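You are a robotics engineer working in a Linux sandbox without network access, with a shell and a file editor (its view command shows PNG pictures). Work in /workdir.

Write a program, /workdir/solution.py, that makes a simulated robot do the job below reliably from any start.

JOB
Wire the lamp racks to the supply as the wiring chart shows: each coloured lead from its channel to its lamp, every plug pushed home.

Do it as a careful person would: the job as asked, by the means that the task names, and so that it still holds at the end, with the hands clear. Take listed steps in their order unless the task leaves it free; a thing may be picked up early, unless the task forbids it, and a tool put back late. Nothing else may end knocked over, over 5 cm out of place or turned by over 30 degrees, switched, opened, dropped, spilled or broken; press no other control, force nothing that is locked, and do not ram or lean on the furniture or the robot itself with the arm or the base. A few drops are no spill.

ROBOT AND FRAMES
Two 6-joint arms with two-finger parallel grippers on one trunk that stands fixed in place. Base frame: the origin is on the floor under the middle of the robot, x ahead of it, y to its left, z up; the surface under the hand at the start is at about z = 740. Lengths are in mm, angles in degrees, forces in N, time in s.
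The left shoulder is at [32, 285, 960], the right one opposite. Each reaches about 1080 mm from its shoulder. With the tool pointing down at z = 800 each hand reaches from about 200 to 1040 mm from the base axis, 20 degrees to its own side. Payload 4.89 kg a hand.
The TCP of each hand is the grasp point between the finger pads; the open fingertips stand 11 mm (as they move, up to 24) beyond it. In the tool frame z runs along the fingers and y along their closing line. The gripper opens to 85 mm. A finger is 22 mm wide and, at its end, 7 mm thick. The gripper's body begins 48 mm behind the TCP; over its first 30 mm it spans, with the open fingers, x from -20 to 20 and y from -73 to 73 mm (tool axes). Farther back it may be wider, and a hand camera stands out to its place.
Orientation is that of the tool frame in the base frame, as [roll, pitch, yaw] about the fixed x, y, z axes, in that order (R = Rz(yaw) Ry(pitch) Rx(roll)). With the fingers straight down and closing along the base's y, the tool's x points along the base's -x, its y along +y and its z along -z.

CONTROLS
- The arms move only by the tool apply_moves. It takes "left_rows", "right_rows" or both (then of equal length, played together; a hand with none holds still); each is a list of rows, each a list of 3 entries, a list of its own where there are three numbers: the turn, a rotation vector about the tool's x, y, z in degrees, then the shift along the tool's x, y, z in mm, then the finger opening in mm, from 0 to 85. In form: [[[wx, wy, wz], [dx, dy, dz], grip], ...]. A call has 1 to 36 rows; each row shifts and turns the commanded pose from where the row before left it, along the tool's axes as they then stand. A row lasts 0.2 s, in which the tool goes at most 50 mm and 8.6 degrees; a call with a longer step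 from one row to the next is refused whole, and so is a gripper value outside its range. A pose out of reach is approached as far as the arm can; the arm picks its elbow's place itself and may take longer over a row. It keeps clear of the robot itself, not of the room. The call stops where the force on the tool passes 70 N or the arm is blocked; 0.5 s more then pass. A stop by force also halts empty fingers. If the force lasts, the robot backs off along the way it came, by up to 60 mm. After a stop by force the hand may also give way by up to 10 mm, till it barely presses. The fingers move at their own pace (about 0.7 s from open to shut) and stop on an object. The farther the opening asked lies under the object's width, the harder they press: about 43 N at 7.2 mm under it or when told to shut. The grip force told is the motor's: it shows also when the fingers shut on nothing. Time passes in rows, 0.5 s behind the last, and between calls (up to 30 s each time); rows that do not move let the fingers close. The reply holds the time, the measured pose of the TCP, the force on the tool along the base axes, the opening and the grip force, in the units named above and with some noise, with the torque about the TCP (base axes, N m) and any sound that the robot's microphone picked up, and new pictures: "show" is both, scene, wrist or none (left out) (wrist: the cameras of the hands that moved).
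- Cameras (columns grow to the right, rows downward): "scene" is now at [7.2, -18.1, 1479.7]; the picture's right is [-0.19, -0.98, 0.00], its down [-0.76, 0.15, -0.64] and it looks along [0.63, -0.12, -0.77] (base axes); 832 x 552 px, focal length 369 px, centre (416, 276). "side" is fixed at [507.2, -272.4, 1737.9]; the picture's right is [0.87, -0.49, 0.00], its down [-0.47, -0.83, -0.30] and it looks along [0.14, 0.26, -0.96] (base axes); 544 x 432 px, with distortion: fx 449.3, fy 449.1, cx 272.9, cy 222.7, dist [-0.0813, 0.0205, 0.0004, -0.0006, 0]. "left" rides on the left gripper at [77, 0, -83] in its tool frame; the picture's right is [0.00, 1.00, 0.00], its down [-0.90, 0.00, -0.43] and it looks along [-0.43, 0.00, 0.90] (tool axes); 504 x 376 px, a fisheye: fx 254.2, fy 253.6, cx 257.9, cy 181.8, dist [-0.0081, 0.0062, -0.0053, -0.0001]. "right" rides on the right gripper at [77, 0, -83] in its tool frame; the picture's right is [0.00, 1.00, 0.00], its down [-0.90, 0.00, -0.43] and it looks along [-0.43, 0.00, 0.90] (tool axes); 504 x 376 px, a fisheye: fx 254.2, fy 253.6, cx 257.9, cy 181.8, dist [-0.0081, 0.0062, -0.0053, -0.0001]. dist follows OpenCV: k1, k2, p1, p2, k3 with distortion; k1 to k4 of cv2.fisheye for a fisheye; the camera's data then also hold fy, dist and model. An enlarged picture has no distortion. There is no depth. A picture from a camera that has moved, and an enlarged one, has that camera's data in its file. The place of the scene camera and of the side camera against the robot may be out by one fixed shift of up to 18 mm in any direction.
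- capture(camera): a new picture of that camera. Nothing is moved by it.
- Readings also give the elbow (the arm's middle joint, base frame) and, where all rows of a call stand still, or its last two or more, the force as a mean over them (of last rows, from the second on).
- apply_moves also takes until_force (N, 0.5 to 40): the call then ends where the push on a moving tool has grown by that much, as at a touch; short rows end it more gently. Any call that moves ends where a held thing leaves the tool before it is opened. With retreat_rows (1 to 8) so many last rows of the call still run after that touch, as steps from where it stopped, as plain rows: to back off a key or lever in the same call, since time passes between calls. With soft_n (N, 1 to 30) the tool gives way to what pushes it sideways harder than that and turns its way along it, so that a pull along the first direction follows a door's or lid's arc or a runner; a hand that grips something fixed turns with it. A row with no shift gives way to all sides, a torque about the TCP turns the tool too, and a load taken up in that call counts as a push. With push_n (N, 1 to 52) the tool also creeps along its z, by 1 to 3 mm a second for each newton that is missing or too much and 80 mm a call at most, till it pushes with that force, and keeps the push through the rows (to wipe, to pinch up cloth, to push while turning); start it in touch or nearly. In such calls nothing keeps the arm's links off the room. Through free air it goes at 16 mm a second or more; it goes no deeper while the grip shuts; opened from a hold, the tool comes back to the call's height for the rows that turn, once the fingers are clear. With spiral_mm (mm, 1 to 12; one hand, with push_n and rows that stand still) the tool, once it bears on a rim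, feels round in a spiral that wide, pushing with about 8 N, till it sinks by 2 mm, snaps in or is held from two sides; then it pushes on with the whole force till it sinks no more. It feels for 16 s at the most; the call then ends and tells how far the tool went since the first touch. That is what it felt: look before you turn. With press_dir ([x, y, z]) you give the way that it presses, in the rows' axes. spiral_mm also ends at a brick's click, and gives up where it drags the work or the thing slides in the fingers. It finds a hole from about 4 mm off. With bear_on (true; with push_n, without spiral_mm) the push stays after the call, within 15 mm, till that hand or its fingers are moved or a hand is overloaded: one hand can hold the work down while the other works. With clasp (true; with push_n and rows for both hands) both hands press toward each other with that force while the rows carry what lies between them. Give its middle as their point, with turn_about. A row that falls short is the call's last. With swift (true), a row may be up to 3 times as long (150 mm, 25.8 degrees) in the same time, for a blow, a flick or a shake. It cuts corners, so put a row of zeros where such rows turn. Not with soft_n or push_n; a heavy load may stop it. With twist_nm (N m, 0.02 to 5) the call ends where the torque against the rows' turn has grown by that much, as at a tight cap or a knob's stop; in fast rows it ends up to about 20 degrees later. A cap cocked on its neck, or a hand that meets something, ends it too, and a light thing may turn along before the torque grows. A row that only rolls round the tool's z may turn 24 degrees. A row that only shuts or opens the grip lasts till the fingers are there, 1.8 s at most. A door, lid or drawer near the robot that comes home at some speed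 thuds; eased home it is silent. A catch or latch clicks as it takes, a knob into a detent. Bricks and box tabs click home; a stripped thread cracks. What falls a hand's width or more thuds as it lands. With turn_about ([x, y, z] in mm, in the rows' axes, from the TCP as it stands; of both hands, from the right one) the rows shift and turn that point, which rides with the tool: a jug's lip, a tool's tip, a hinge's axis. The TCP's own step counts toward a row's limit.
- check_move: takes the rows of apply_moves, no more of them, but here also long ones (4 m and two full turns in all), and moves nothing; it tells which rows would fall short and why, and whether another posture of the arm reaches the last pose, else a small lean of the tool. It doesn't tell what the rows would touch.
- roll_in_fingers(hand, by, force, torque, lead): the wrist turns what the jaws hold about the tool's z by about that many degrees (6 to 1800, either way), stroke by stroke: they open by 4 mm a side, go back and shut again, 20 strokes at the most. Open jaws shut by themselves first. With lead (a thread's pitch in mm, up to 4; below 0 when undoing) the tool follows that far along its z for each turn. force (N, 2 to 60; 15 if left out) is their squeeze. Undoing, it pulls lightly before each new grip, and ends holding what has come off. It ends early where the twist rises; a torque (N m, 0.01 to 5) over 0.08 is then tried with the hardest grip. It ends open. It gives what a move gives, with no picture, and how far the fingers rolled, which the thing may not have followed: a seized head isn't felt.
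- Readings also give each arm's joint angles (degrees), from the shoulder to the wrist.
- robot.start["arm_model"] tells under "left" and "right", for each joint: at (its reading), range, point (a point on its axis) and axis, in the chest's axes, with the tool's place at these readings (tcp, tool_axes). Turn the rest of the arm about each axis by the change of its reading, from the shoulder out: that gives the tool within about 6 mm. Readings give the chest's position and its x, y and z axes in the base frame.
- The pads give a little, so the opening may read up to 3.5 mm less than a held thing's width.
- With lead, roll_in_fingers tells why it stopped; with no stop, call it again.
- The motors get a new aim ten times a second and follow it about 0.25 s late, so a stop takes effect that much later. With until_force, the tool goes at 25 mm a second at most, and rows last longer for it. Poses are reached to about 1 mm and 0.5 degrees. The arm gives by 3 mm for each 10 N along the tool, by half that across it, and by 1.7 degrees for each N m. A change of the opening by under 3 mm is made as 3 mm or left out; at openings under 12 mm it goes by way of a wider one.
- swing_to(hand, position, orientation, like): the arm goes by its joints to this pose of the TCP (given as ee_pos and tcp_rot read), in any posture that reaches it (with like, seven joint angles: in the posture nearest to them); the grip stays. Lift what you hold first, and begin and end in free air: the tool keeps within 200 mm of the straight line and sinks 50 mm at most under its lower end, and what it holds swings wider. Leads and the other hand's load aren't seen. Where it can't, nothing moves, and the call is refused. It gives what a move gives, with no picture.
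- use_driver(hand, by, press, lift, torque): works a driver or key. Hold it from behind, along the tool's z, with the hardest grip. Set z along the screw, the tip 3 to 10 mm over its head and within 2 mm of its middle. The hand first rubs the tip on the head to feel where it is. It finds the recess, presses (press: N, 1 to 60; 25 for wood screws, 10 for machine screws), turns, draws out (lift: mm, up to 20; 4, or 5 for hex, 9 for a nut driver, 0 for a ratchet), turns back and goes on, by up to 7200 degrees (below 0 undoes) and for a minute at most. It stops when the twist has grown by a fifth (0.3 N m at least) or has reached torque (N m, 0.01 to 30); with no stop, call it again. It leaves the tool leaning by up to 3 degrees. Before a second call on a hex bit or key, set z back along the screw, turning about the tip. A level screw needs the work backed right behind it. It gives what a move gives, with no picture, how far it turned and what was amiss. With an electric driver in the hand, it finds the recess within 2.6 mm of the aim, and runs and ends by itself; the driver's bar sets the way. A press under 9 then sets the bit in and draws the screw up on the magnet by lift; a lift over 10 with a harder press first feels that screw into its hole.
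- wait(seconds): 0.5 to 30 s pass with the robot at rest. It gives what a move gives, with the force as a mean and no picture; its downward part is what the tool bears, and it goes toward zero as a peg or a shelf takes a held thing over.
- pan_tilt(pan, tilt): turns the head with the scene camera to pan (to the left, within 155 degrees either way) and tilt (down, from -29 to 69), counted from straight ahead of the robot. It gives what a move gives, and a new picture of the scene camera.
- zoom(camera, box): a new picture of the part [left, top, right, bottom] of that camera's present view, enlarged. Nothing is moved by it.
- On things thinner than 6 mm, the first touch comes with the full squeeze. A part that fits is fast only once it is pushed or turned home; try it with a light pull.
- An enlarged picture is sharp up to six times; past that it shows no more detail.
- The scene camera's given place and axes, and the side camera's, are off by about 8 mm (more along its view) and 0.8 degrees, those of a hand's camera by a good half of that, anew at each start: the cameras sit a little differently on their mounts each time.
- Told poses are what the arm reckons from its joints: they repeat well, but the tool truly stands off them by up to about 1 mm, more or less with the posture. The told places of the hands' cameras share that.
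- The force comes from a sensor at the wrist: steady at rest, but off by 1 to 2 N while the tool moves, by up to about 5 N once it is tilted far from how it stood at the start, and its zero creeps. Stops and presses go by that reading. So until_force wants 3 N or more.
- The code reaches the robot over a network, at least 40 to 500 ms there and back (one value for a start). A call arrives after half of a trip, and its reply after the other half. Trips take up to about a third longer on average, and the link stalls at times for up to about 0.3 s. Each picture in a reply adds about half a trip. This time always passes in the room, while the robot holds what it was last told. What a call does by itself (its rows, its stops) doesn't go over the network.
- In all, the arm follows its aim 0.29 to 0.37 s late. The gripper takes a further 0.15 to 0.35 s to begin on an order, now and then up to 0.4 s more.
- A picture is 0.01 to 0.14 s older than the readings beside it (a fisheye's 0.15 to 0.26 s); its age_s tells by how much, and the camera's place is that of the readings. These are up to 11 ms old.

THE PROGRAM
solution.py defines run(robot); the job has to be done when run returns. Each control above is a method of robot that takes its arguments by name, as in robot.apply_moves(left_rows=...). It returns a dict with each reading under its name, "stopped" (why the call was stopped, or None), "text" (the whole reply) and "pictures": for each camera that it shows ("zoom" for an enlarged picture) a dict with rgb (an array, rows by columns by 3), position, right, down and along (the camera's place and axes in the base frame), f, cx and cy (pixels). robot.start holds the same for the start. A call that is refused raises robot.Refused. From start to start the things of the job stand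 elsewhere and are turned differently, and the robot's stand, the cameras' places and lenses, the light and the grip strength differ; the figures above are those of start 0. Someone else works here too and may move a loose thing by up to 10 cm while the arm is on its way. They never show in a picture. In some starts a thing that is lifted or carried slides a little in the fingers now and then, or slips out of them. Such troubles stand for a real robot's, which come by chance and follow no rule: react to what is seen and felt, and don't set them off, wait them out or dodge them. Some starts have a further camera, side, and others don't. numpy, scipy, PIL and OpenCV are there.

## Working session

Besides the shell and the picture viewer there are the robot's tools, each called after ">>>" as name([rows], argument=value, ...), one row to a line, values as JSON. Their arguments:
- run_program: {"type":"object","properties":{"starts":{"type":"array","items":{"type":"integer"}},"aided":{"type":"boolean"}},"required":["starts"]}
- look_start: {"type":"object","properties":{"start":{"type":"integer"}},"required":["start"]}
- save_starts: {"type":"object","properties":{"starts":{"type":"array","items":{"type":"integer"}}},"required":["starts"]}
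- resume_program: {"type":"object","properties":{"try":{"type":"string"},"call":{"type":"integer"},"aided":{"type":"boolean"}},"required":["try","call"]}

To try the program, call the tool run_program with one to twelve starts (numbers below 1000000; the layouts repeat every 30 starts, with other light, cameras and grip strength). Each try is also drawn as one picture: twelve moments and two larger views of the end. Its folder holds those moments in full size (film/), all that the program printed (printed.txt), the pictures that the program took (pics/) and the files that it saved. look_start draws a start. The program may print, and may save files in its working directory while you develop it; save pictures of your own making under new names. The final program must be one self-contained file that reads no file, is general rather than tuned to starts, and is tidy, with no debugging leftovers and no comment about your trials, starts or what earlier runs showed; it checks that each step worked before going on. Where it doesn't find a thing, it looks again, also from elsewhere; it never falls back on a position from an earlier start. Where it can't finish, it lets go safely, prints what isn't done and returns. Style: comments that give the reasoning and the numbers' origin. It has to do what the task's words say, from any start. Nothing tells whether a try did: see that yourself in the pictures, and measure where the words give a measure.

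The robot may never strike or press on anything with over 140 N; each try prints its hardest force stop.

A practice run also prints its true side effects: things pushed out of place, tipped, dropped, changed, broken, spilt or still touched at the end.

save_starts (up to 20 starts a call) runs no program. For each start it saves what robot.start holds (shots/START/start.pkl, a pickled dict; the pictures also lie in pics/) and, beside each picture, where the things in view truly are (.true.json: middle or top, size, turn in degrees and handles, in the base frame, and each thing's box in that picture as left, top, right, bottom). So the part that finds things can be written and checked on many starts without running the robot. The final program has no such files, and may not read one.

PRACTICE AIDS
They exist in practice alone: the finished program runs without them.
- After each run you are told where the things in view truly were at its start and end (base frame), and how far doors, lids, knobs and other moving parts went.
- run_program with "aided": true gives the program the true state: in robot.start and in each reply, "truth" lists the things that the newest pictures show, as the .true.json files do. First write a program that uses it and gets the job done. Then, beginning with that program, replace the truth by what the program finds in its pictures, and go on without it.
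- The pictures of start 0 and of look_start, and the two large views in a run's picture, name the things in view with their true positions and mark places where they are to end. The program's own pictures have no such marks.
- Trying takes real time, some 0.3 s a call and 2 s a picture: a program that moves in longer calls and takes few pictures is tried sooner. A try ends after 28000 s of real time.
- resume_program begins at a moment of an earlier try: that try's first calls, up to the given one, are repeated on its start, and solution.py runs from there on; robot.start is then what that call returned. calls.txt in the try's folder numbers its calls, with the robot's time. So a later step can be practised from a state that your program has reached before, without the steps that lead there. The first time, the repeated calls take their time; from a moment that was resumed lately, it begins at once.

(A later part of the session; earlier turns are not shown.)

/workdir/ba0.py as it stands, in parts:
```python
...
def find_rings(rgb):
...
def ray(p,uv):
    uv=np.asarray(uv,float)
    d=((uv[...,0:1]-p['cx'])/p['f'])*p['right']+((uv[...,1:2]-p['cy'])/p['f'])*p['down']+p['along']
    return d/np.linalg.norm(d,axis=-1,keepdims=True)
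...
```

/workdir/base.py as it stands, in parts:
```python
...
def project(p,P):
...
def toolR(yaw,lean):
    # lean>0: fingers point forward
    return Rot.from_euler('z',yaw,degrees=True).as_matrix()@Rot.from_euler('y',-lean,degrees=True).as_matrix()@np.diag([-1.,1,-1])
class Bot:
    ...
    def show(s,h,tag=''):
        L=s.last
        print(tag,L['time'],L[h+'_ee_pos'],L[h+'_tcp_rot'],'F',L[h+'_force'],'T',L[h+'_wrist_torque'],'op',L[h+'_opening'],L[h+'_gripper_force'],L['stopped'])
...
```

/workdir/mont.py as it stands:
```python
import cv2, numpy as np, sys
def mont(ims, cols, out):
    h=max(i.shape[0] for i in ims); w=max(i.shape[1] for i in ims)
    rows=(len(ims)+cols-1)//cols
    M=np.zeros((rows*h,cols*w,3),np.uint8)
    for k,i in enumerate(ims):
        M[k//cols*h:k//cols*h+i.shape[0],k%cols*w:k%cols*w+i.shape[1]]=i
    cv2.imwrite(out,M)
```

>>> run_program(starts=[0])

```text
start 0: the program ran to its end; ended at 42 s after 31 calls; force stops 0; side effects: none; picture: runs/006_start0/film.png
truly, at the start (base frame, mm): red lead middle [582.0, 110.0, 745.0]; red plug middle [700.0, 126.0, 746.0], turned -92.0 degrees; red plug middle [687.0, 71.0, 747.0], turned -100.0 degrees; yellow lead middle [532.0, 176.0, 743.0]; yellow plug middle [620.0, 251.0, 746.0], turned -64.0 degrees; yellow plug middle [645.0, 201.0, 746.0], turned -64.0 degrees; blue lead middle [624.0, 40.0, 743.0]; blue plug middle [733.0, 7.0, 746.0], turned -125.0 degrees; blue plug middle [707.0, -44.0, 746.0], turned -121.0 degrees; green lead middle [612.0, -257.0, 743.0]; green plug middle [717.0, -210.0, 746.0], turned -80.0 degrees; green plug middle [727.0, -266.0, 746.0], turned -80.0 degrees; white lead middle [533.0, -129.0, 743.0]; white plug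 middle [632.0, -71.0, 746.0], turned -74.0 degrees; white plug middle [648.0, -124.0, 746.0], turned -74.0 degrees; black lead middle [553.0, -338.0, 743.0]
truly, at the end (base frame, mm): red lead middle [582.0, 110.0, 745.0]; red plug middle [700.0, 126.0, 746.0], turned -92.0 degrees; red plug middle [687.0, 71.0, 747.0], turned -100.0 degrees; yellow lead middle [532.0, 176.0, 743.0]; yellow plug middle [620.0, 251.0, 746.0], turned -64.0 degrees; yellow plug middle [645.0, 201.0, 746.0], turned -64.0 degrees; blue lead middle [624.0, 40.0, 743.0]; blue plug middle [733.0, 7.0, 746.0], turned -125.0 degrees; blue plug middle [707.0, -44.0, 746.0], turned -121.0 degrees; green lead middle [612.0, -257.0, 743.0]; green plug middle [717.0, -210.0, 746.0], turned -80.0 degrees; green plug middle [727.0, -266.0, 746.0], turned -80.0 degrees; white lead middle [533.0, -129.0, 743.0]; white plug middle [632.0, -71.0, 746.0], turned -74.0 degrees; white plug middle [648.0, -124.0, 746.0], turned -74.0 degrees; black lead middle [553.0, -338.0, 743.0]
 3.2 [690.0, 126.2, 830.2] [-179.8, 12.1, -179.9] F [-1.5, -0.2, 0.4] T [0.06, -0.21, 0.0] op 27.8 0.1 None
[0, 0, 0] 0 4.3 [-0.1  0.1  0.1] [-0.2  -0.1   0.06] [-1.8, -0.5, 0.5]
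[0, 0, 0] 0 5.4 [-0.1  0.1  0.1] [-0.2  -0.1   0.06] [-1.7, -0.3, 0.3]
[0, 0, 0] 0 6.5 [-0.1  0.1  0.1] [-0.2  -0.1   0.06] [-1.9, -0.6, 0.2]
[0.3, 0, 0] 0 7.7 [-0.4  0.1  0.1] [-0.2  -0.1   0.06] [-1.7, -0.1, 0.6]
[0.3, 0, 0] 0 8.8 [-0.7  0.1  0.1] [-0.2  -0.1   0.06] [-1.7, -0.3, 0.3]
[0.3, 0, 0] 0 9.9 [ 0.  -0.2  0.2] [-0.2  -0.1   0.06] [-1.2, -0.3, 0.2]
[0.3, 0, 0] 0 11.0 [-0.3 -0.2  0.2] [-0.2  -0.1   0.06] [-1.4, -0.3, 0.0]
[0.3, 0, 0] 0 12.1 [-0.6 -0.2  0.2] [-0.2  -0.1   0.06] [-1.0, 0.0, 0.1]
[1, 0, 0] 0 13.2 [-0.5 -0.3  0.2] [-0.2  -0.1   0.06] [-1.7, -0.1, 0.0]
[1, 0, 0] 0 14.3 [-0.7 -0.6  0.1] [-0.2  -0.1   0.06] [-1.3, -0.2, -0.1]
[1, 0, 0] 0 15.4 [-0.2  0.3  0.1] [-0.2  -0.1   0.06] [-0.5, 0.1, -0.5]
[0, 0, 1] 2 17.0 [-0.2  0.3 -0.9] [-0.2  -0.1   0.06] [-1.0, 0.2, -0.5]
[0, 0, 1] 2 18.5 [-0.1  0.3  0.2] [-0.2  -0.1   0.06] [-0.7, 0.8, -0.1]
[0, 0, 1] 2 20.0 [-0.3  0.3 -0.1] [-0.2  -0.1   0.06] [-0.5, 0.5, -0.2]
[20, 0, 0] 0 21.1 [-0.1 -0.4 -0.2] [-0.2  -0.1   0.06] [-1.3, 0.1, -0.3]
[0, 0, 0] 0 22.2 [-0.2 -0.4 -0.4] [-0.2  -0.1   0.06] [-1.3, 0.1, -0.4]
[-20, 0, 0] 2 23.7 [ 0.   0.  -0.2] [-0.2  -0.1   0.06] [-0.4, 1.3, 0.0]
[20, 0, 0] 0 24.9 [ 0.  -0.5 -0.1] [-0.2  -0.    0.06] [-0.5, 0.9, -0.3]
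[0, 0, 0] 0 26.0 [-0.2 -0.5 -0.1] [-0.2  -0.1   0.06] [-0.4, 1.0, -0.1]
[-20, 0, 0] 2 27.5 [0.  0.2 0.1] [-0.2  -0.1   0.06] [-0.3, 0.8, -0.3]
[20, 0, 0] 0 28.6 [ 0.1 -0.4 -0.3] [-0.2  -0.1   0.06] [-0.8, 0.3, 0.8]
[0, 0, 0] 0 29.7 [ 0.  -0.3 -0.5] [-0.2  -0.1   0.06] [-1.0, 0.0, 0.4]
[-20, 0, 0] 2 31.2 [ 0.1 -0.1 -0.2] [-0.2  -0.1   0.06] [0.3, -0.1, 0.0]
[0, 30, 0] 2 32.8 [ 0.3 -0.1 -0.2] [-0.2  -0.1   0.06] [-0.1, -0.1, 0.4]
[0, -30, 0] 2 34.3 [-0.1 -0.6 -0.1] [-0.2  -0.1   0.06] [-0.4, 1.7, 0.3]
[0, 30, 0] 2 35.8 [ 0.   0.2 -0.3] [-0.2  -0.1   0.06] [0.0, 0.8, 0.0]
[0, -30, 0] 2 37.3 [-0.5 -0.3  0. ] [-0.2  -0.1   0.06] [-0.5, 1.1, -0.5]
[0, 30, 0] 2 38.8 [-0.2  0.1 -0.3] [-0.2  -0.1   0.06] [-0.5, 0.7, 0.0]
[0, -30, 0] 2 40.3 [-0.3  0.  -0.1] [-0.2  -0.1   0.06] [-0.1, 1.6, 0.9]
 42.1 [694.2, 126.1, 832.8] [-179.8, 12.1, -179.9] F [-0.2, 1.5, 1.0] T [-0.19, 0.01, -0.06] op 27.8 0.1 None
```

```bash
cd /workdir; sed -n 9,13p runs/005_start0/calls.txt; cat >> base.py <<'E'
np.set_printoptions(precision=2,suppress=True,linewidth=160)
class Bot2(Bot):
    def __init__(s,robot):
        Bot.__init__(s,robot); s.cmd={}
        for h in('left','right'): s.sync(h)
    def meas(s,h): return Bot.pose(s,h)
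    def sync(s,h): s.cmd[h]=s.meas(h)
    def pose(s,h): return s.cmd[h]
    def go(s,h,p1,R1=None,grip=None,step=35,hold=0,**kw):
        r=Bot.go(s,h,p1,R1,grip,step,hold,**kw)
        if r['stopped'] or 'push_n' in kw or 'soft_n' in kw: s.sync(h)
        else: s.cmd[h]=(np.array(p1,float),s.cmd[h][1] if R1 is None else R1)
        return r
    def extra(s):
        return [l for l in s.last['text'].split('\n') if not l.startswith(('left_','right_','time','chest','head pan','left joints','right joints'))]
E
cat base.py > solution.py; cat >> solution.py <<'E'
def run(robot):
    b=Bot2(robot); h='left'; b.grip[h]=0
    R=toolR(0,12); c=np.array([746.5,233.5,807.8]); a=(R.T@[1,0,0]).tolist()
    Z=[[0,0,0],[0,0,0],0]
    for mode,dy,dz in (('sp',0,0),('sp',2,0),('sp',0,-3.5),('sp',0,5),('soft',0,0),('soft',2,0),('soft',0,-3),('soft',0,4),('push',0,0),('push',0,2)):
        b.go(h,c+[0,dy,dz],R,hold=1); b.show(h,f'--- {mode} {dy} {dz}')
        if mode=='sp': b.last=robot.apply_moves(left_rows=[Z]*3,push_n=28,press_dir=a,spiral_mm=6)
        elif mode=='soft': b.last=robot.apply_moves(left_rows=[Z]*10,push_n=28,press_dir=a,soft_n=2)
        else: b.last=robot.apply_moves(left_rows=[Z]*10,push_n=28,press_dir=a)
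        b.sync(h); b.show(h,'pushed'); print(b.extra())
        b.go(h,b.cmd[h][0],hold=2); b.show(h,'rest')
        robot.zoom(camera=h,box=[198,150,318,270])
        p=b.cmd[h][0]
        b.go(h,p-[2,0,0],hold=3); b.show(h,'pull2')
        b.go(h,p-[4,0,0],hold=3); b.show(h,'pull4')
        b.go(h,[742,p[1],p[2]],hold=1,step=4); print(b.extra())
E
```

```text
9 13.9 s apply_moves
10 14.2 s zoom
11 17.1 s apply_moves
12 17.6 s zoom
13 19.5 s apply_moves
```

>>> resume_program(try="005_start0", call=11, aided=true)

```text
start 0: the program ran to its end; ended at 164 s after 70 calls; force stops 0; side effects: bi red lead a is still touched; picture: runs/007_start0/film.png
truly, at the start (base frame, mm): red lead middle [582.0, 110.0, 745.0]; red plug middle [700.0, 126.0, 746.0], turned -92.0 degrees; red plug middle [687.0, 71.0, 747.0], turned -100.0 degrees; yellow lead middle [532.0, 176.0, 743.0]; yellow plug middle [620.0, 251.0, 746.0], turned -64.0 degrees; yellow plug middle [645.0, 201.0, 746.0], turned -64.0 degrees; blue lead middle [624.0, 40.0, 743.0]; blue plug middle [733.0, 7.0, 746.0], turned -125.0 degrees; blue plug middle [707.0, -44.0, 746.0], turned -121.0 degrees; green lead middle [612.0, -257.0, 743.0]; green plug middle [717.0, -210.0, 746.0], turned -80.0 degrees; green plug middle [727.0, -266.0, 746.0], turned -80.0 degrees; white lead middle [533.0, -129.0, 743.0]; white plug middle [632.0, -71.0, 746.0], turned -74.0 degrees; white plug middle [648.0, -124.0, 746.0], turned -74.0 degrees; black lead middle [553.0, -338.0, 743.0]
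truly, at the end (base frame, mm): red lead middle [633.0, 193.0, 752.0]; red plug middle [762.0, 234.0, 783.0], turned -89.0 degrees; red plug middle [694.0, 72.0, 747.0], turned -137.0 degrees; yellow lead middle [532.0, 176.0, 743.0]; yellow plug middle [620.0, 251.0, 747.0], turned -64.0 degrees; yellow plug middle [645.0, 201.0, 747.0], turned -64.0 degrees; blue lead middle [624.0, 40.0, 743.0]; blue plug middle [733.0, 7.0, 746.0], turned -125.0 degrees; blue plug middle [707.0, -44.0, 746.0], turned -121.0 degrees; green lead middle [612.0, -257.0, 743.0]; green plug middle [717.0, -210.0, 746.0], turned -80.0 degrees; green plug middle [727.0, -266.0, 746.0], turned -80.0 degrees; white lead middle [533.0, -129.0, 743.0]; white plug middle [632.0, -71.0, 746.0], turned -74.0 degrees; white plug middle [648.0, -124.0, 746.0], turned -74.0 degrees; black lead middle [553.0, -338.0, 743.0]
 42.2 None
[]
--- soft 0 -3 119.9 [752.7, 234.5, 806.7] [180.0, 13.0, -179.8] F [-10.3, 3.1, 1.7] T [-0.14, 0.1, -0.06] op 12.9 42.2 None
pushed 122.8 [755.4, 234.3, 808.0] [179.8, 10.7, -179.9] F [-24.6, 1.2, 3.0] T [-0.1, 0.42, 0.05] op 12.9 42.6 None
[]
rest 124.4 [755.4, 234.3, 808.0] [179.7, 10.7, -179.9] F [-24.7, 1.3, 3.2] T [-0.11, 0.42, 0.05] op 12.9 43.0 None
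pull2 126.6 [755.4, 234.4, 808.0] [-180.0, 10.8, -179.9] F [-18.8, 0.4, 1.5] T [-0.16, 0.35, -0.03] op 12.9 42.7 None
pull4 128.3 [755.2, 234.4, 807.9] [-180.0, 11.1, -179.9] F [-12.9, 1.3, 0.0] T [-0.14, 0.26, -0.02] op 12.9 43.0 None
[]
--- soft 0 4 131.3 [750.6, 234.7, 809.2] [-179.8, 12.3, -179.7] F [-10.3, 3.1, -6.4] T [-0.08, 0.44, 0.0] op 12.9 43.0 None
pushed 134.2 [755.2, 234.5, 808.7] [-179.8, 11.5, -179.7] F [-27.8, 2.0, -0.6] T [-0.04, 0.51, -0.01] op 12.6 42.7 None
[]
rest 135.7 [755.2, 234.5, 808.7] [-179.8, 11.5, -179.7] F [-27.6, 2.2, -0.4] T [-0.07, 0.54, -0.03] op 12.6 43.2 None
pull2 137.9 [755.2, 234.6, 808.6] [-179.7, 11.7, -179.8] F [-21.0, 0.8, -1.5] T [-0.1, 0.48, -0.03] op 12.6 43.0 None
pull4 139.7 [755.0, 234.6, 808.6] [-179.7, 12.1, -179.7] F [-14.4, 1.6, -2.2] T [-0.12, 0.33, -0.04] op 12.6 42.7 None
[]
--- push 0 0 142.7 [754.0, 234.3, 810.8] [179.7, 13.7, -179.7] F [-7.9, 3.9, 2.0] T [0.02, 0.07, 0.07] op 12.6 42.1 None
pushed 145.6 [755.1, 234.1, 809.8] [179.7, 12.2, 179.9] F [-27.8, 4.2, 2.9] T [0.07, 0.52, 0.08] op 12.6 42.8 None
[]
rest 147.2 [755.1, 234.1, 809.8] [179.7, 12.1, 179.9] F [-28.1, 4.4, 2.7] T [0.05, 0.49, 0.08] op 12.6 42.8 None
pull2 149.4 [755.1, 234.1, 809.8] [179.8, 12.2, -180.0] F [-21.9, 2.6, 1.5] T [0.02, 0.34, 0.02] op 12.6 42.9 None
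pull4 151.1 [755.0, 234.1, 809.7] [179.9, 12.5, -179.9] F [-17.1, 1.7, 2.3] T [-0.03, 0.27, 0.03] op 12.6 42.5 None
[]
--- push 0 2 154.1 [753.4, 234.0, 810.5] [-179.9, 13.2, -179.9] F [-6.9, 5.4, 1.2] T [-0.01, 0.12, 0.1] op 12.6 43.2 None
pushed 157.0 [756.0, 234.3, 809.5] [-179.9, 11.9, -179.9] F [-27.5, 4.9, 2.9] T [-0.03, 0.65, 0.1] op 11.8 42.5 None
[]
rest 158.7 [756.0, 234.3, 809.5] [-179.9, 11.9, -179.9] F [-27.6, 5.0, 2.9] T [-0.02, 0.64, 0.1] op 11.8 42.7 None
pull2 160.8 [755.9, 234.3, 809.4] [-180.0, 12.1, -179.9] F [-21.1, 5.9, 2.2] T [-0.05, 0.54, 0.11] op 11.8 43.0 None
pull4 162.6 [755.8, 234.3, 809.4] [-179.9, 12.5, -179.8] F [-15.1, 4.7, 0.9] T [-0.08, 0.44, 0.11] op 11.8 42.9 None
['stopped in row 4 (left hand): the held thing left the tool; the commanded pose is now the measured one']
```

```bash
cd /workdir; head -48 runs/007_start0/printed.txt | sed 's/T \[.*\] op/op/'
```

```text
--- sp 0 0 18.6 [746.0, 233.8, 807.4] [-179.8, 11.8, -179.8] F [0.4, 0.3, 0.8] op 12.9 42.5 None
pushed 29.3 [762.0, 233.8, 809.7] [177.5, 2.7, 179.7] F [-0.8, -0.1, 0.4] op 12.9 42.5 stopped in row 3 (left hand): it sank and bears again, or is held from two sides; the commanded pose is now the measured one
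['the left tool went since the first touch: [12.4, 0.3, 2.0]', 'heard: snap', 'stopped in row 3 (left hand): it sank and bears again, or is held from two sides; the commanded pose is now the measured one']
rest 30.8 [762.0, 233.9, 809.6] [177.5, 2.7, 179.7] F [-0.3, -0.1, 0.5] op 12.9 42.7 None
pull2 33.0 [761.9, 233.9, 809.6] [177.5, 3.0, 179.6] F [1.9, -0.7, 2.0] op 12.9 43.8 None
pull4 34.7 [761.7, 233.8, 809.4] [177.5, 3.3, 179.7] F [9.4, 0.3, -1.4] op 12.9 42.7 None
['heard: pop']
--- sp 2 0 38.1 [746.6, 235.4, 807.0] [179.8, 12.2, 180.0] F [0.7, 0.1, 0.1] op 12.9 42.6 None
pushed 44.2 [761.9, 234.3, 809.5] [179.7, 2.7, 179.9] F [-1.7, 0.1, 1.7] op 12.9 42.7 stopped in row 3 (left hand): it sank and bears again, or is held from two sides; the commanded pose is now the measured one
['the left tool went since the first touch: [10.9, -0.6, 3.1]', 'heard: snap', 'stopped in row 3 (left hand): it sank and bears again, or is held from two sides; the commanded pose is now the measured one']
rest 45.8 [761.9, 234.3, 809.5] [179.7, 2.8, 179.9] F [-0.3, 0.2, 0.5] op 12.9 43.0 None
pull2 48.0 [761.8, 234.4, 809.4] [179.7, 3.0, 179.9] F [2.2, -0.3, 2.1] op 12.9 43.0 None
pull4 49.7 [761.6, 234.3, 809.3] [179.7, 3.3, 180.0] F [9.4, 0.3, -1.1] op 12.9 42.8 None
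['heard: pop']
--- sp 0 -3.5 53.1 [746.5, 233.8, 804.0] [179.9, 12.1, 180.0] F [0.2, -0.1, -0.3] op 12.9 42.8 None
pushed 62.0 [762.1, 234.3, 809.2] [179.6, 2.6, -179.9] F [-0.8, 0.6, 1.0] op 12.9 43.0 stopped in row 3 (left hand): it sank and bears again, or is held from two sides; the commanded pose is now the measured one
['the left tool went since the first touch: [11.4, 0.5, 5.6]', 'heard: snap', 'stopped in row 3 (left hand): it sank and bears again, or is held from two sides; the commanded pose is now the measured one']
rest 63.5 [762.1, 234.3, 809.2] [179.7, 2.7, -179.9] F [0.6, 0.3, -0.4] op 12.9 42.9 None
pull2 65.7 [762.0, 234.4, 809.2] [179.7, 2.8, 180.0] F [3.5, -0.3, -0.7] op 12.9 43.2 None
pull4 67.4 [761.8, 234.3, 809.1] [179.7, 3.2, -179.9] F [9.8, 0.2, -2.0] op 12.9 43.1 None
['heard: pop']
--- sp 0 5 71.0 [747.2, 233.5, 812.9] [179.9, 12.0, -179.9] F [-0.2, 0.1, -0.1] op 12.9 42.8 None
pushed 88.1 [762.1, 234.6, 809.2] [-179.7, 2.6, -179.8] F [-1.6, 0.8, 2.4] op 12.9 42.6 stopped in row 3 (left hand): it sank and bears again, or is held from two sides; the commanded pose is now the measured one
['the left tool went since the first touch: [12.3, 0.9, -3.4]', 'heard: snap', 'stopped in row 3 (left hand): it sank and bears again, or is held from two sides; the commanded pose is now the measured one']
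rest 89.6 [762.1, 234.6, 809.2] [-179.7, 2.7, -179.8] F [-0.8, 0.7, 1.9] op 12.9 42.6 None
pull2 91.8 [762.0, 234.6, 809.1] [-179.7, 2.9, -179.8] F [2.3, 0.4, 1.4] op 12.9 42.8 None
pull4 93.5 [761.8, 234.6, 809.0] [-179.7, 3.2, -179.7] F [9.8, 0.7, -1.9] op 12.9 42.1 None
['heard: pop']
--- soft 0 0 97.1 [746.6, 233.6, 807.2] [-179.8, 12.1, -179.8] F [0.1, 1.0, 0.6] op 12.9 42.3 None
pushed 100.0 [755.7, 234.2, 806.2] [179.8, 9.5, -179.7] F [-28.0, 1.8, 2.2] op 12.9 42.6 None
[]
rest 101.5 [755.7, 234.1, 806.2] [179.6, 9.5, -179.7] F [-25.1, 1.2, 1.2] op 12.9 42.5 None
pull2 103.7 [755.6, 234.1, 806.1] [179.5, 9.8, -179.7] F [-18.2, 0.2, 0.1] op 12.9 42.7 None
pull4 105.5 [755.6, 234.1, 806.0] [179.4, 10.0, -179.7] F [-14.6, 1.6, -0.4] op 12.9 42.8 None
[]
--- soft 2 0 108.5 [750.5, 234.8, 807.2] [179.9, 12.3, -179.8] F [-12.4, -1.3, -2.5] op 12.9 42.9 None
pushed 111.5 [755.4, 234.5, 806.0] [179.9, 11.3, 179.9] F [-27.8, -0.2, -1.1] op 12.9 42.9 None
[]
rest 113.0 [755.5, 234.5, 806.0] [179.8, 11.2, 179.9] F [-27.1, -0.3, -0.9] op 12.9 42.7 None
pull2 115.2 [755.4, 234.4, 805.9] [179.8, 11.4, -179.9] F [-20.7, 0.2, -2.2] op 12.9 42.7 None
pull4 116.9 [755.3, 234.4, 805.8] [179.8, 11.7, -179.8] F [-14.8, -0.9, -1.3] op 12.9 42.2 None
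[]
--- soft 0 -3 119.9 [752.7, 234.5, 806.7] [180.0, 13.0, -179.8] F [-10.3, 3.1, 1.7] op 12.9 42.2 None
pushed 122.8 [755.4, 234.3, 808.0] [179.8, 10.7, -179.9] F [-24.6, 1.2, 3.0] op 12.9 42.6 None
[]
rest 124.4 [755.4, 234.3, 808.0] [179.7, 10.7, -179.9] F [-24.7, 1.3, 3.2] op 12.9 43.0 None
pull2 126.6 [755.4, 234.4, 808.0] [-180.0, 10.8, -179.9] F [-18.8, 0.4, 1.5] op 12.9 42.7 None
pull4 128.3 [755.2, 234.4, 807.9] [-180.0, 11.1, -179.9] F [-12.9, 1.3, 0.0] op 12.9 43.0 None
```

```bash
cd /workdir; ls -l --time-style=full-iso runs/007_start0/ | head
cat base.py > solution.py; sed -n '/^def find_rings/,/^if __name__/p' ba0.py | head -n -1 >> solution.py; cat >> solution.py <<'E'
def zoom_on(robot,cam,pic,pts):
    uv=project(pic,pts); H,W=pic['rgb'].shape[:2]
    lo=np.clip(uv.min(0),0,[W-2,H-2]); hi=np.clip(uv.max(0),1,[W,H])
    return robot.zoom(camera=cam,box=[int(lo[0]),int(lo[1]),int(hi[0]),int(hi[1])])['pictures']['zoom']
def run(robot):
    b=Bot2(robot); D={}
    for h,s in(('left',1),('right',-1)): b.go(h,[430,520*s,1020],toolR(0,0),step=50)
    r=robot.pan_tilt(pan=0,tilt=44); sc=r['pictures']['scene']; D['scene']=sc; D['truth']=r.get('truth')
    P=[]
    for k,(y0,y1) in enumerate(((-480,60),(-60,480))):
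        z=zoom_on(robot,'scene',sc,[[x,y,787] for x in(600,980) for y in(y0,y1)]); D[f'half{k}']=z
        for q in find_rings(z['rgb']):
            d=ray(z,q[:2]); p=z['position']+d*(787.3-z['position'][2])/d[2]
            if 13<max(q[2:4])*(p-z['position'])@z['along']/z['f']<23 and all(np.linalg.norm(p-o)>15 for o in P): P.append(p)
    P=np.array(P); P=P[np.argsort(-P[:,1])]; D['P']=P
    k=np.polyfit(P[:,1],P[:,0],1); yaw=-np.degrees(np.arctan(k[0])); c=P.mean(0); c[2]=740
    S=Rot.from_euler('z',yaw,degrees=True).as_matrix(); W=lambda *p: c+S@np.array(p,float)
    print(len(P),c,round(yaw,1),((P-c)@S)[:,:2].T.round(0))
    D['c']=c;D['yaw']=yaw
    D['chart']=zoom_on(robot,'scene',sc,[W(x,y,z) for x,z in((130,70),(260,380)) for y in(-230,230)])
    D['leads']=zoom_on(robot,'scene',sc,[W(x,y,0) for x in(0,-330) for y in(-420,420)])
    for h,s in(('left',1),('right',-1)):
        b.go(h,W(-110,170*s,260),toolR(yaw,-10),hold=2,step=50); b.show(h)
        D[h+'over']=robot.zoom(camera=h,box=[108,0,408,300])['pictures']['zoom']; D[h+'over_r']=dict(b.last,pictures=None)
        for k,(x,y,z,dy,lean) in enumerate(((-70,150,130,0,20),(-70,170,110,-35,15),(-70,90,110,35,15))):
            b.go(h,W(x,y*s,z),toolR(yaw+dy*s,lean),hold=2,step=50)
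            D[h+str(k)]=robot.zoom(camera=h,box=[128,70,388,330])['pictures']['zoom']; D[h+str(k)+'_r']=dict(b.last,pictures=None)
        b.go(h,[430,520*s,1020],toolR(0,0),step=50)
    pickle.dump(D,open('D.pkl','wb'))
E
```

```text
total 1456
-rw-r--r-- 1 agent agent    1710 1970-01-01 00:00:00.000000000 +0000 calls.txt
drwxr-xr-x 2 agent agent    4096 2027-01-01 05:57:40.955844419 +0000 film
-rw-r--r-- 1 agent agent 1458256 1970-01-01 00:00:00.000000000 +0000 film.png
drwxr-xr-x 2 agent agent    4096 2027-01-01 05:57:07.708906390 +0000 pics
-rw-r--r-- 1 agent agent    7331 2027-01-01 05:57:15.098389925 +0000 printed.txt
-rw-r--r-- 1 agent agent    4151 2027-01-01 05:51:40.485580322 +0000 solution.py
```

>>> run_program(starts=[4,15], aided=true)

```text
start 4: the program ran to its end; ended at 43 s after 25 calls; force stops 0; side effects: none; picture: runs/008_start4/film.png
truly, at the start (base frame, mm): red lead middle [659.0, 252.0, 744.0]; red plug middle [783.0, 248.0, 746.0], turned -97.0 degrees; red plug middle [751.0, 199.0, 746.0], turned -100.0 degrees; yellow lead middle [665.0, 313.0, 743.0]; yellow plug middle [773.0, 355.0, 746.0], turned -83.0 degrees; yellow plug middle [780.0, 299.0, 746.0], turned -83.0 degrees; blue lead middle [652.0, 137.0, 743.0]; blue plug middle [765.0, 127.0, 746.0], turned -109.0 degrees; blue plug middle [750.0, 74.0, 746.0], turned -111.0 degrees; green lead middle [621.0, -156.0, 743.0]; green plug middle [734.0, -136.0, 746.0], turned -95.0 degrees; green plug middle [730.0, -192.0, 746.0], turned -95.0 degrees; white lead middle [595.0, -34.0, 743.0]; white plug middle [694.0, 25.0, 746.0], turned -74.0 degrees; white plug middle [710.0, -29.0, 746.0], turned -74.0 degrees; black lead middle [649.0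, -264.0, 743.0]
truly, at the end (base frame, mm): red lead middle [659.0, 252.0, 744.0]; red plug middle [783.0, 248.0, 746.0], turned -97.0 degrees; red plug middle [751.0, 199.0, 746.0], turned -100.0 degrees; yellow lead middle [665.0, 313.0, 743.0]; yellow plug middle [773.0, 355.0, 746.0], turned -83.0 degrees; yellow plug middle [780.0, 299.0, 746.0], turned -83.0 degrees; blue lead middle [652.0, 137.0, 743.0]; blue plug middle [765.0, 127.0, 746.0], turned -109.0 degrees; blue plug middle [750.0, 74.0, 746.0], turned -111.0 degrees; green lead middle [621.0, -156.0, 743.0]; green plug middle [734.0, -136.0, 746.0], turned -95.0 degrees; green plug middle [730.0, -192.0, 746.0], turned -95.0 degrees; white lead middle [595.0, -34.0, 743.0]; white plug middle [694.0, 25.0, 746.0], turned -74.0 degrees; white plug middle [710.0, -29.0, 746.0], turned -74.0 degrees; black lead middle [649.0, -264.0, 743.0]
12 [851.23  47.13 740.  ] -1.5 [[   0.    0.    0.    0.    0.    0.   -0.   -0.   -0.    0.    0.    0.]
 [ 312.  256.  199.  112.   67.   22.  -23.  -68. -113. -199. -254. -310.]]
 11.5 [745.0, 219.9, 999.9] [-179.9, -9.9, 178.4] F [0.2, -0.4, 0.5] T [0.05, 0.02, 0.0] op 85.2 0.0 None
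 28.6 [737.1, -119.7, 999.7] [-179.9, -9.9, 178.5] F [0.4, -0.3, 0.0] T [0.03, 0.05, 0.0] op 85.2 0.0 None

start 15: the program ran to its end; ended at 36 s after 25 calls; force stops 0; side effects: none; picture: runs/008_start15/film.png
truly, at the start (base frame, mm): red lead middle [388.0, 173.0, 746.0]; red plug middle [501.0, 140.0, 747.0], turned -112.0 degrees; red plug middle [470.0, 96.0, 746.0], turned -121.0 degrees; yellow lead middle [420.0, 190.0, 744.0]; yellow plug middle [514.0, 256.0, 746.0], turned -70.0 degrees; yellow plug middle [536.0, 204.0, 746.0], turned -68.0 degrees; blue lead middle [487.0, -110.0, 743.0]; blue plug middle [587.0, -44.0, 746.0], turned -69.0 degrees; blue plug middle [598.0, -102.0, 746.0], turned -68.0 degrees; green lead middle [412.0, -184.0, 744.0]; green plug middle [519.0, -213.0, 746.0], turned -118.0 degrees; green plug middle [501.0, -262.0, 746.0], turned -119.0 degrees; white lead middle [395.0, -112.0, 745.0]; white plug middle [519.0, -119.0, 747.0], turned -100.0 degrees; white plug middle [489.0, -154.0, 747.0], turned -95.0 degrees; black lead middle [311.0, -299.0, 741.0]
truly, at the end (base frame, mm): red lead middle [388.0, 173.0, 746.0]; red plug middle [501.0, 140.0, 747.0], turned -112.0 degrees; red plug middle [470.0, 96.0, 746.0], turned -121.0 degrees; yellow lead middle [420.0, 190.0, 744.0]; yellow plug middle [514.0, 256.0, 746.0], turned -70.0 degrees; yellow plug middle [536.0, 204.0, 746.0], turned -68.0 degrees; blue lead middle [487.0, -110.0, 743.0]; blue plug middle [587.0, -44.0, 746.0], turned -69.0 degrees; blue plug middle [598.0, -102.0, 746.0], turned -68.0 degrees; green lead middle [412.0, -184.0, 744.0]; green plug middle [519.0, -213.0, 746.0], turned -118.0 degrees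; green plug middle [501.0, -262.0, 746.0], turned -119.0 degrees; white lead middle [395.0, -112.0, 745.0]; white plug middle [519.0, -119.0, 747.0], turned -100.0 degrees; white plug middle [489.0, -154.0, 747.0], turned -95.0 degrees; black lead middle [311.0, -299.0, 741.0]
12 [610.57 -85.5  740.  ] -0.9 [[   0.    0.    0.   -0.   -0.    0.   -0.   -0.   -0.    0.    0.    0.]
 [ 303.  249.  194.  109.   66.   22.  -22.  -66. -109. -194. -249. -303.]]
 9.9 [502.9, 86.3, 1000.6] [-180.0, -10.0, 179.1] F [-0.7, -0.3, -0.6] T [0.01, -0.09, -0.01] op 85.3 0.1 None
 24.5 [497.8, -253.1, 999.8] [180.0, -10.0, 179.1] F [0.0, 0.0, -0.4] T [0.0, 0.01, 0.02] op 85.3 0.1 None
```

```bash
cd /workdir; python3 -c "
from mont import *; import pickle,glob
ims=[]
for f in sorted(glob.glob('runs/*_start4/D.pkl')):
    D=pickle.load(open(f,'rb'))
    mont([D[k]['rgb'][...,::-1] for k in ('scene','half0','chart','leads')],2,'v/a.png')
for f in sorted(glob.glob('runs/*_start4/D.pkl')+glob.glob('runs/*_start15/D.pkl')):
    D=pickle.load(open(f,'rb'))
    ims+=[D[k]['rgb'][...,::-1] for k in ('leftover','rightover','left0','right1')]
mont(ims,4,'v/b.png')
"
```

```text
(no output)
```

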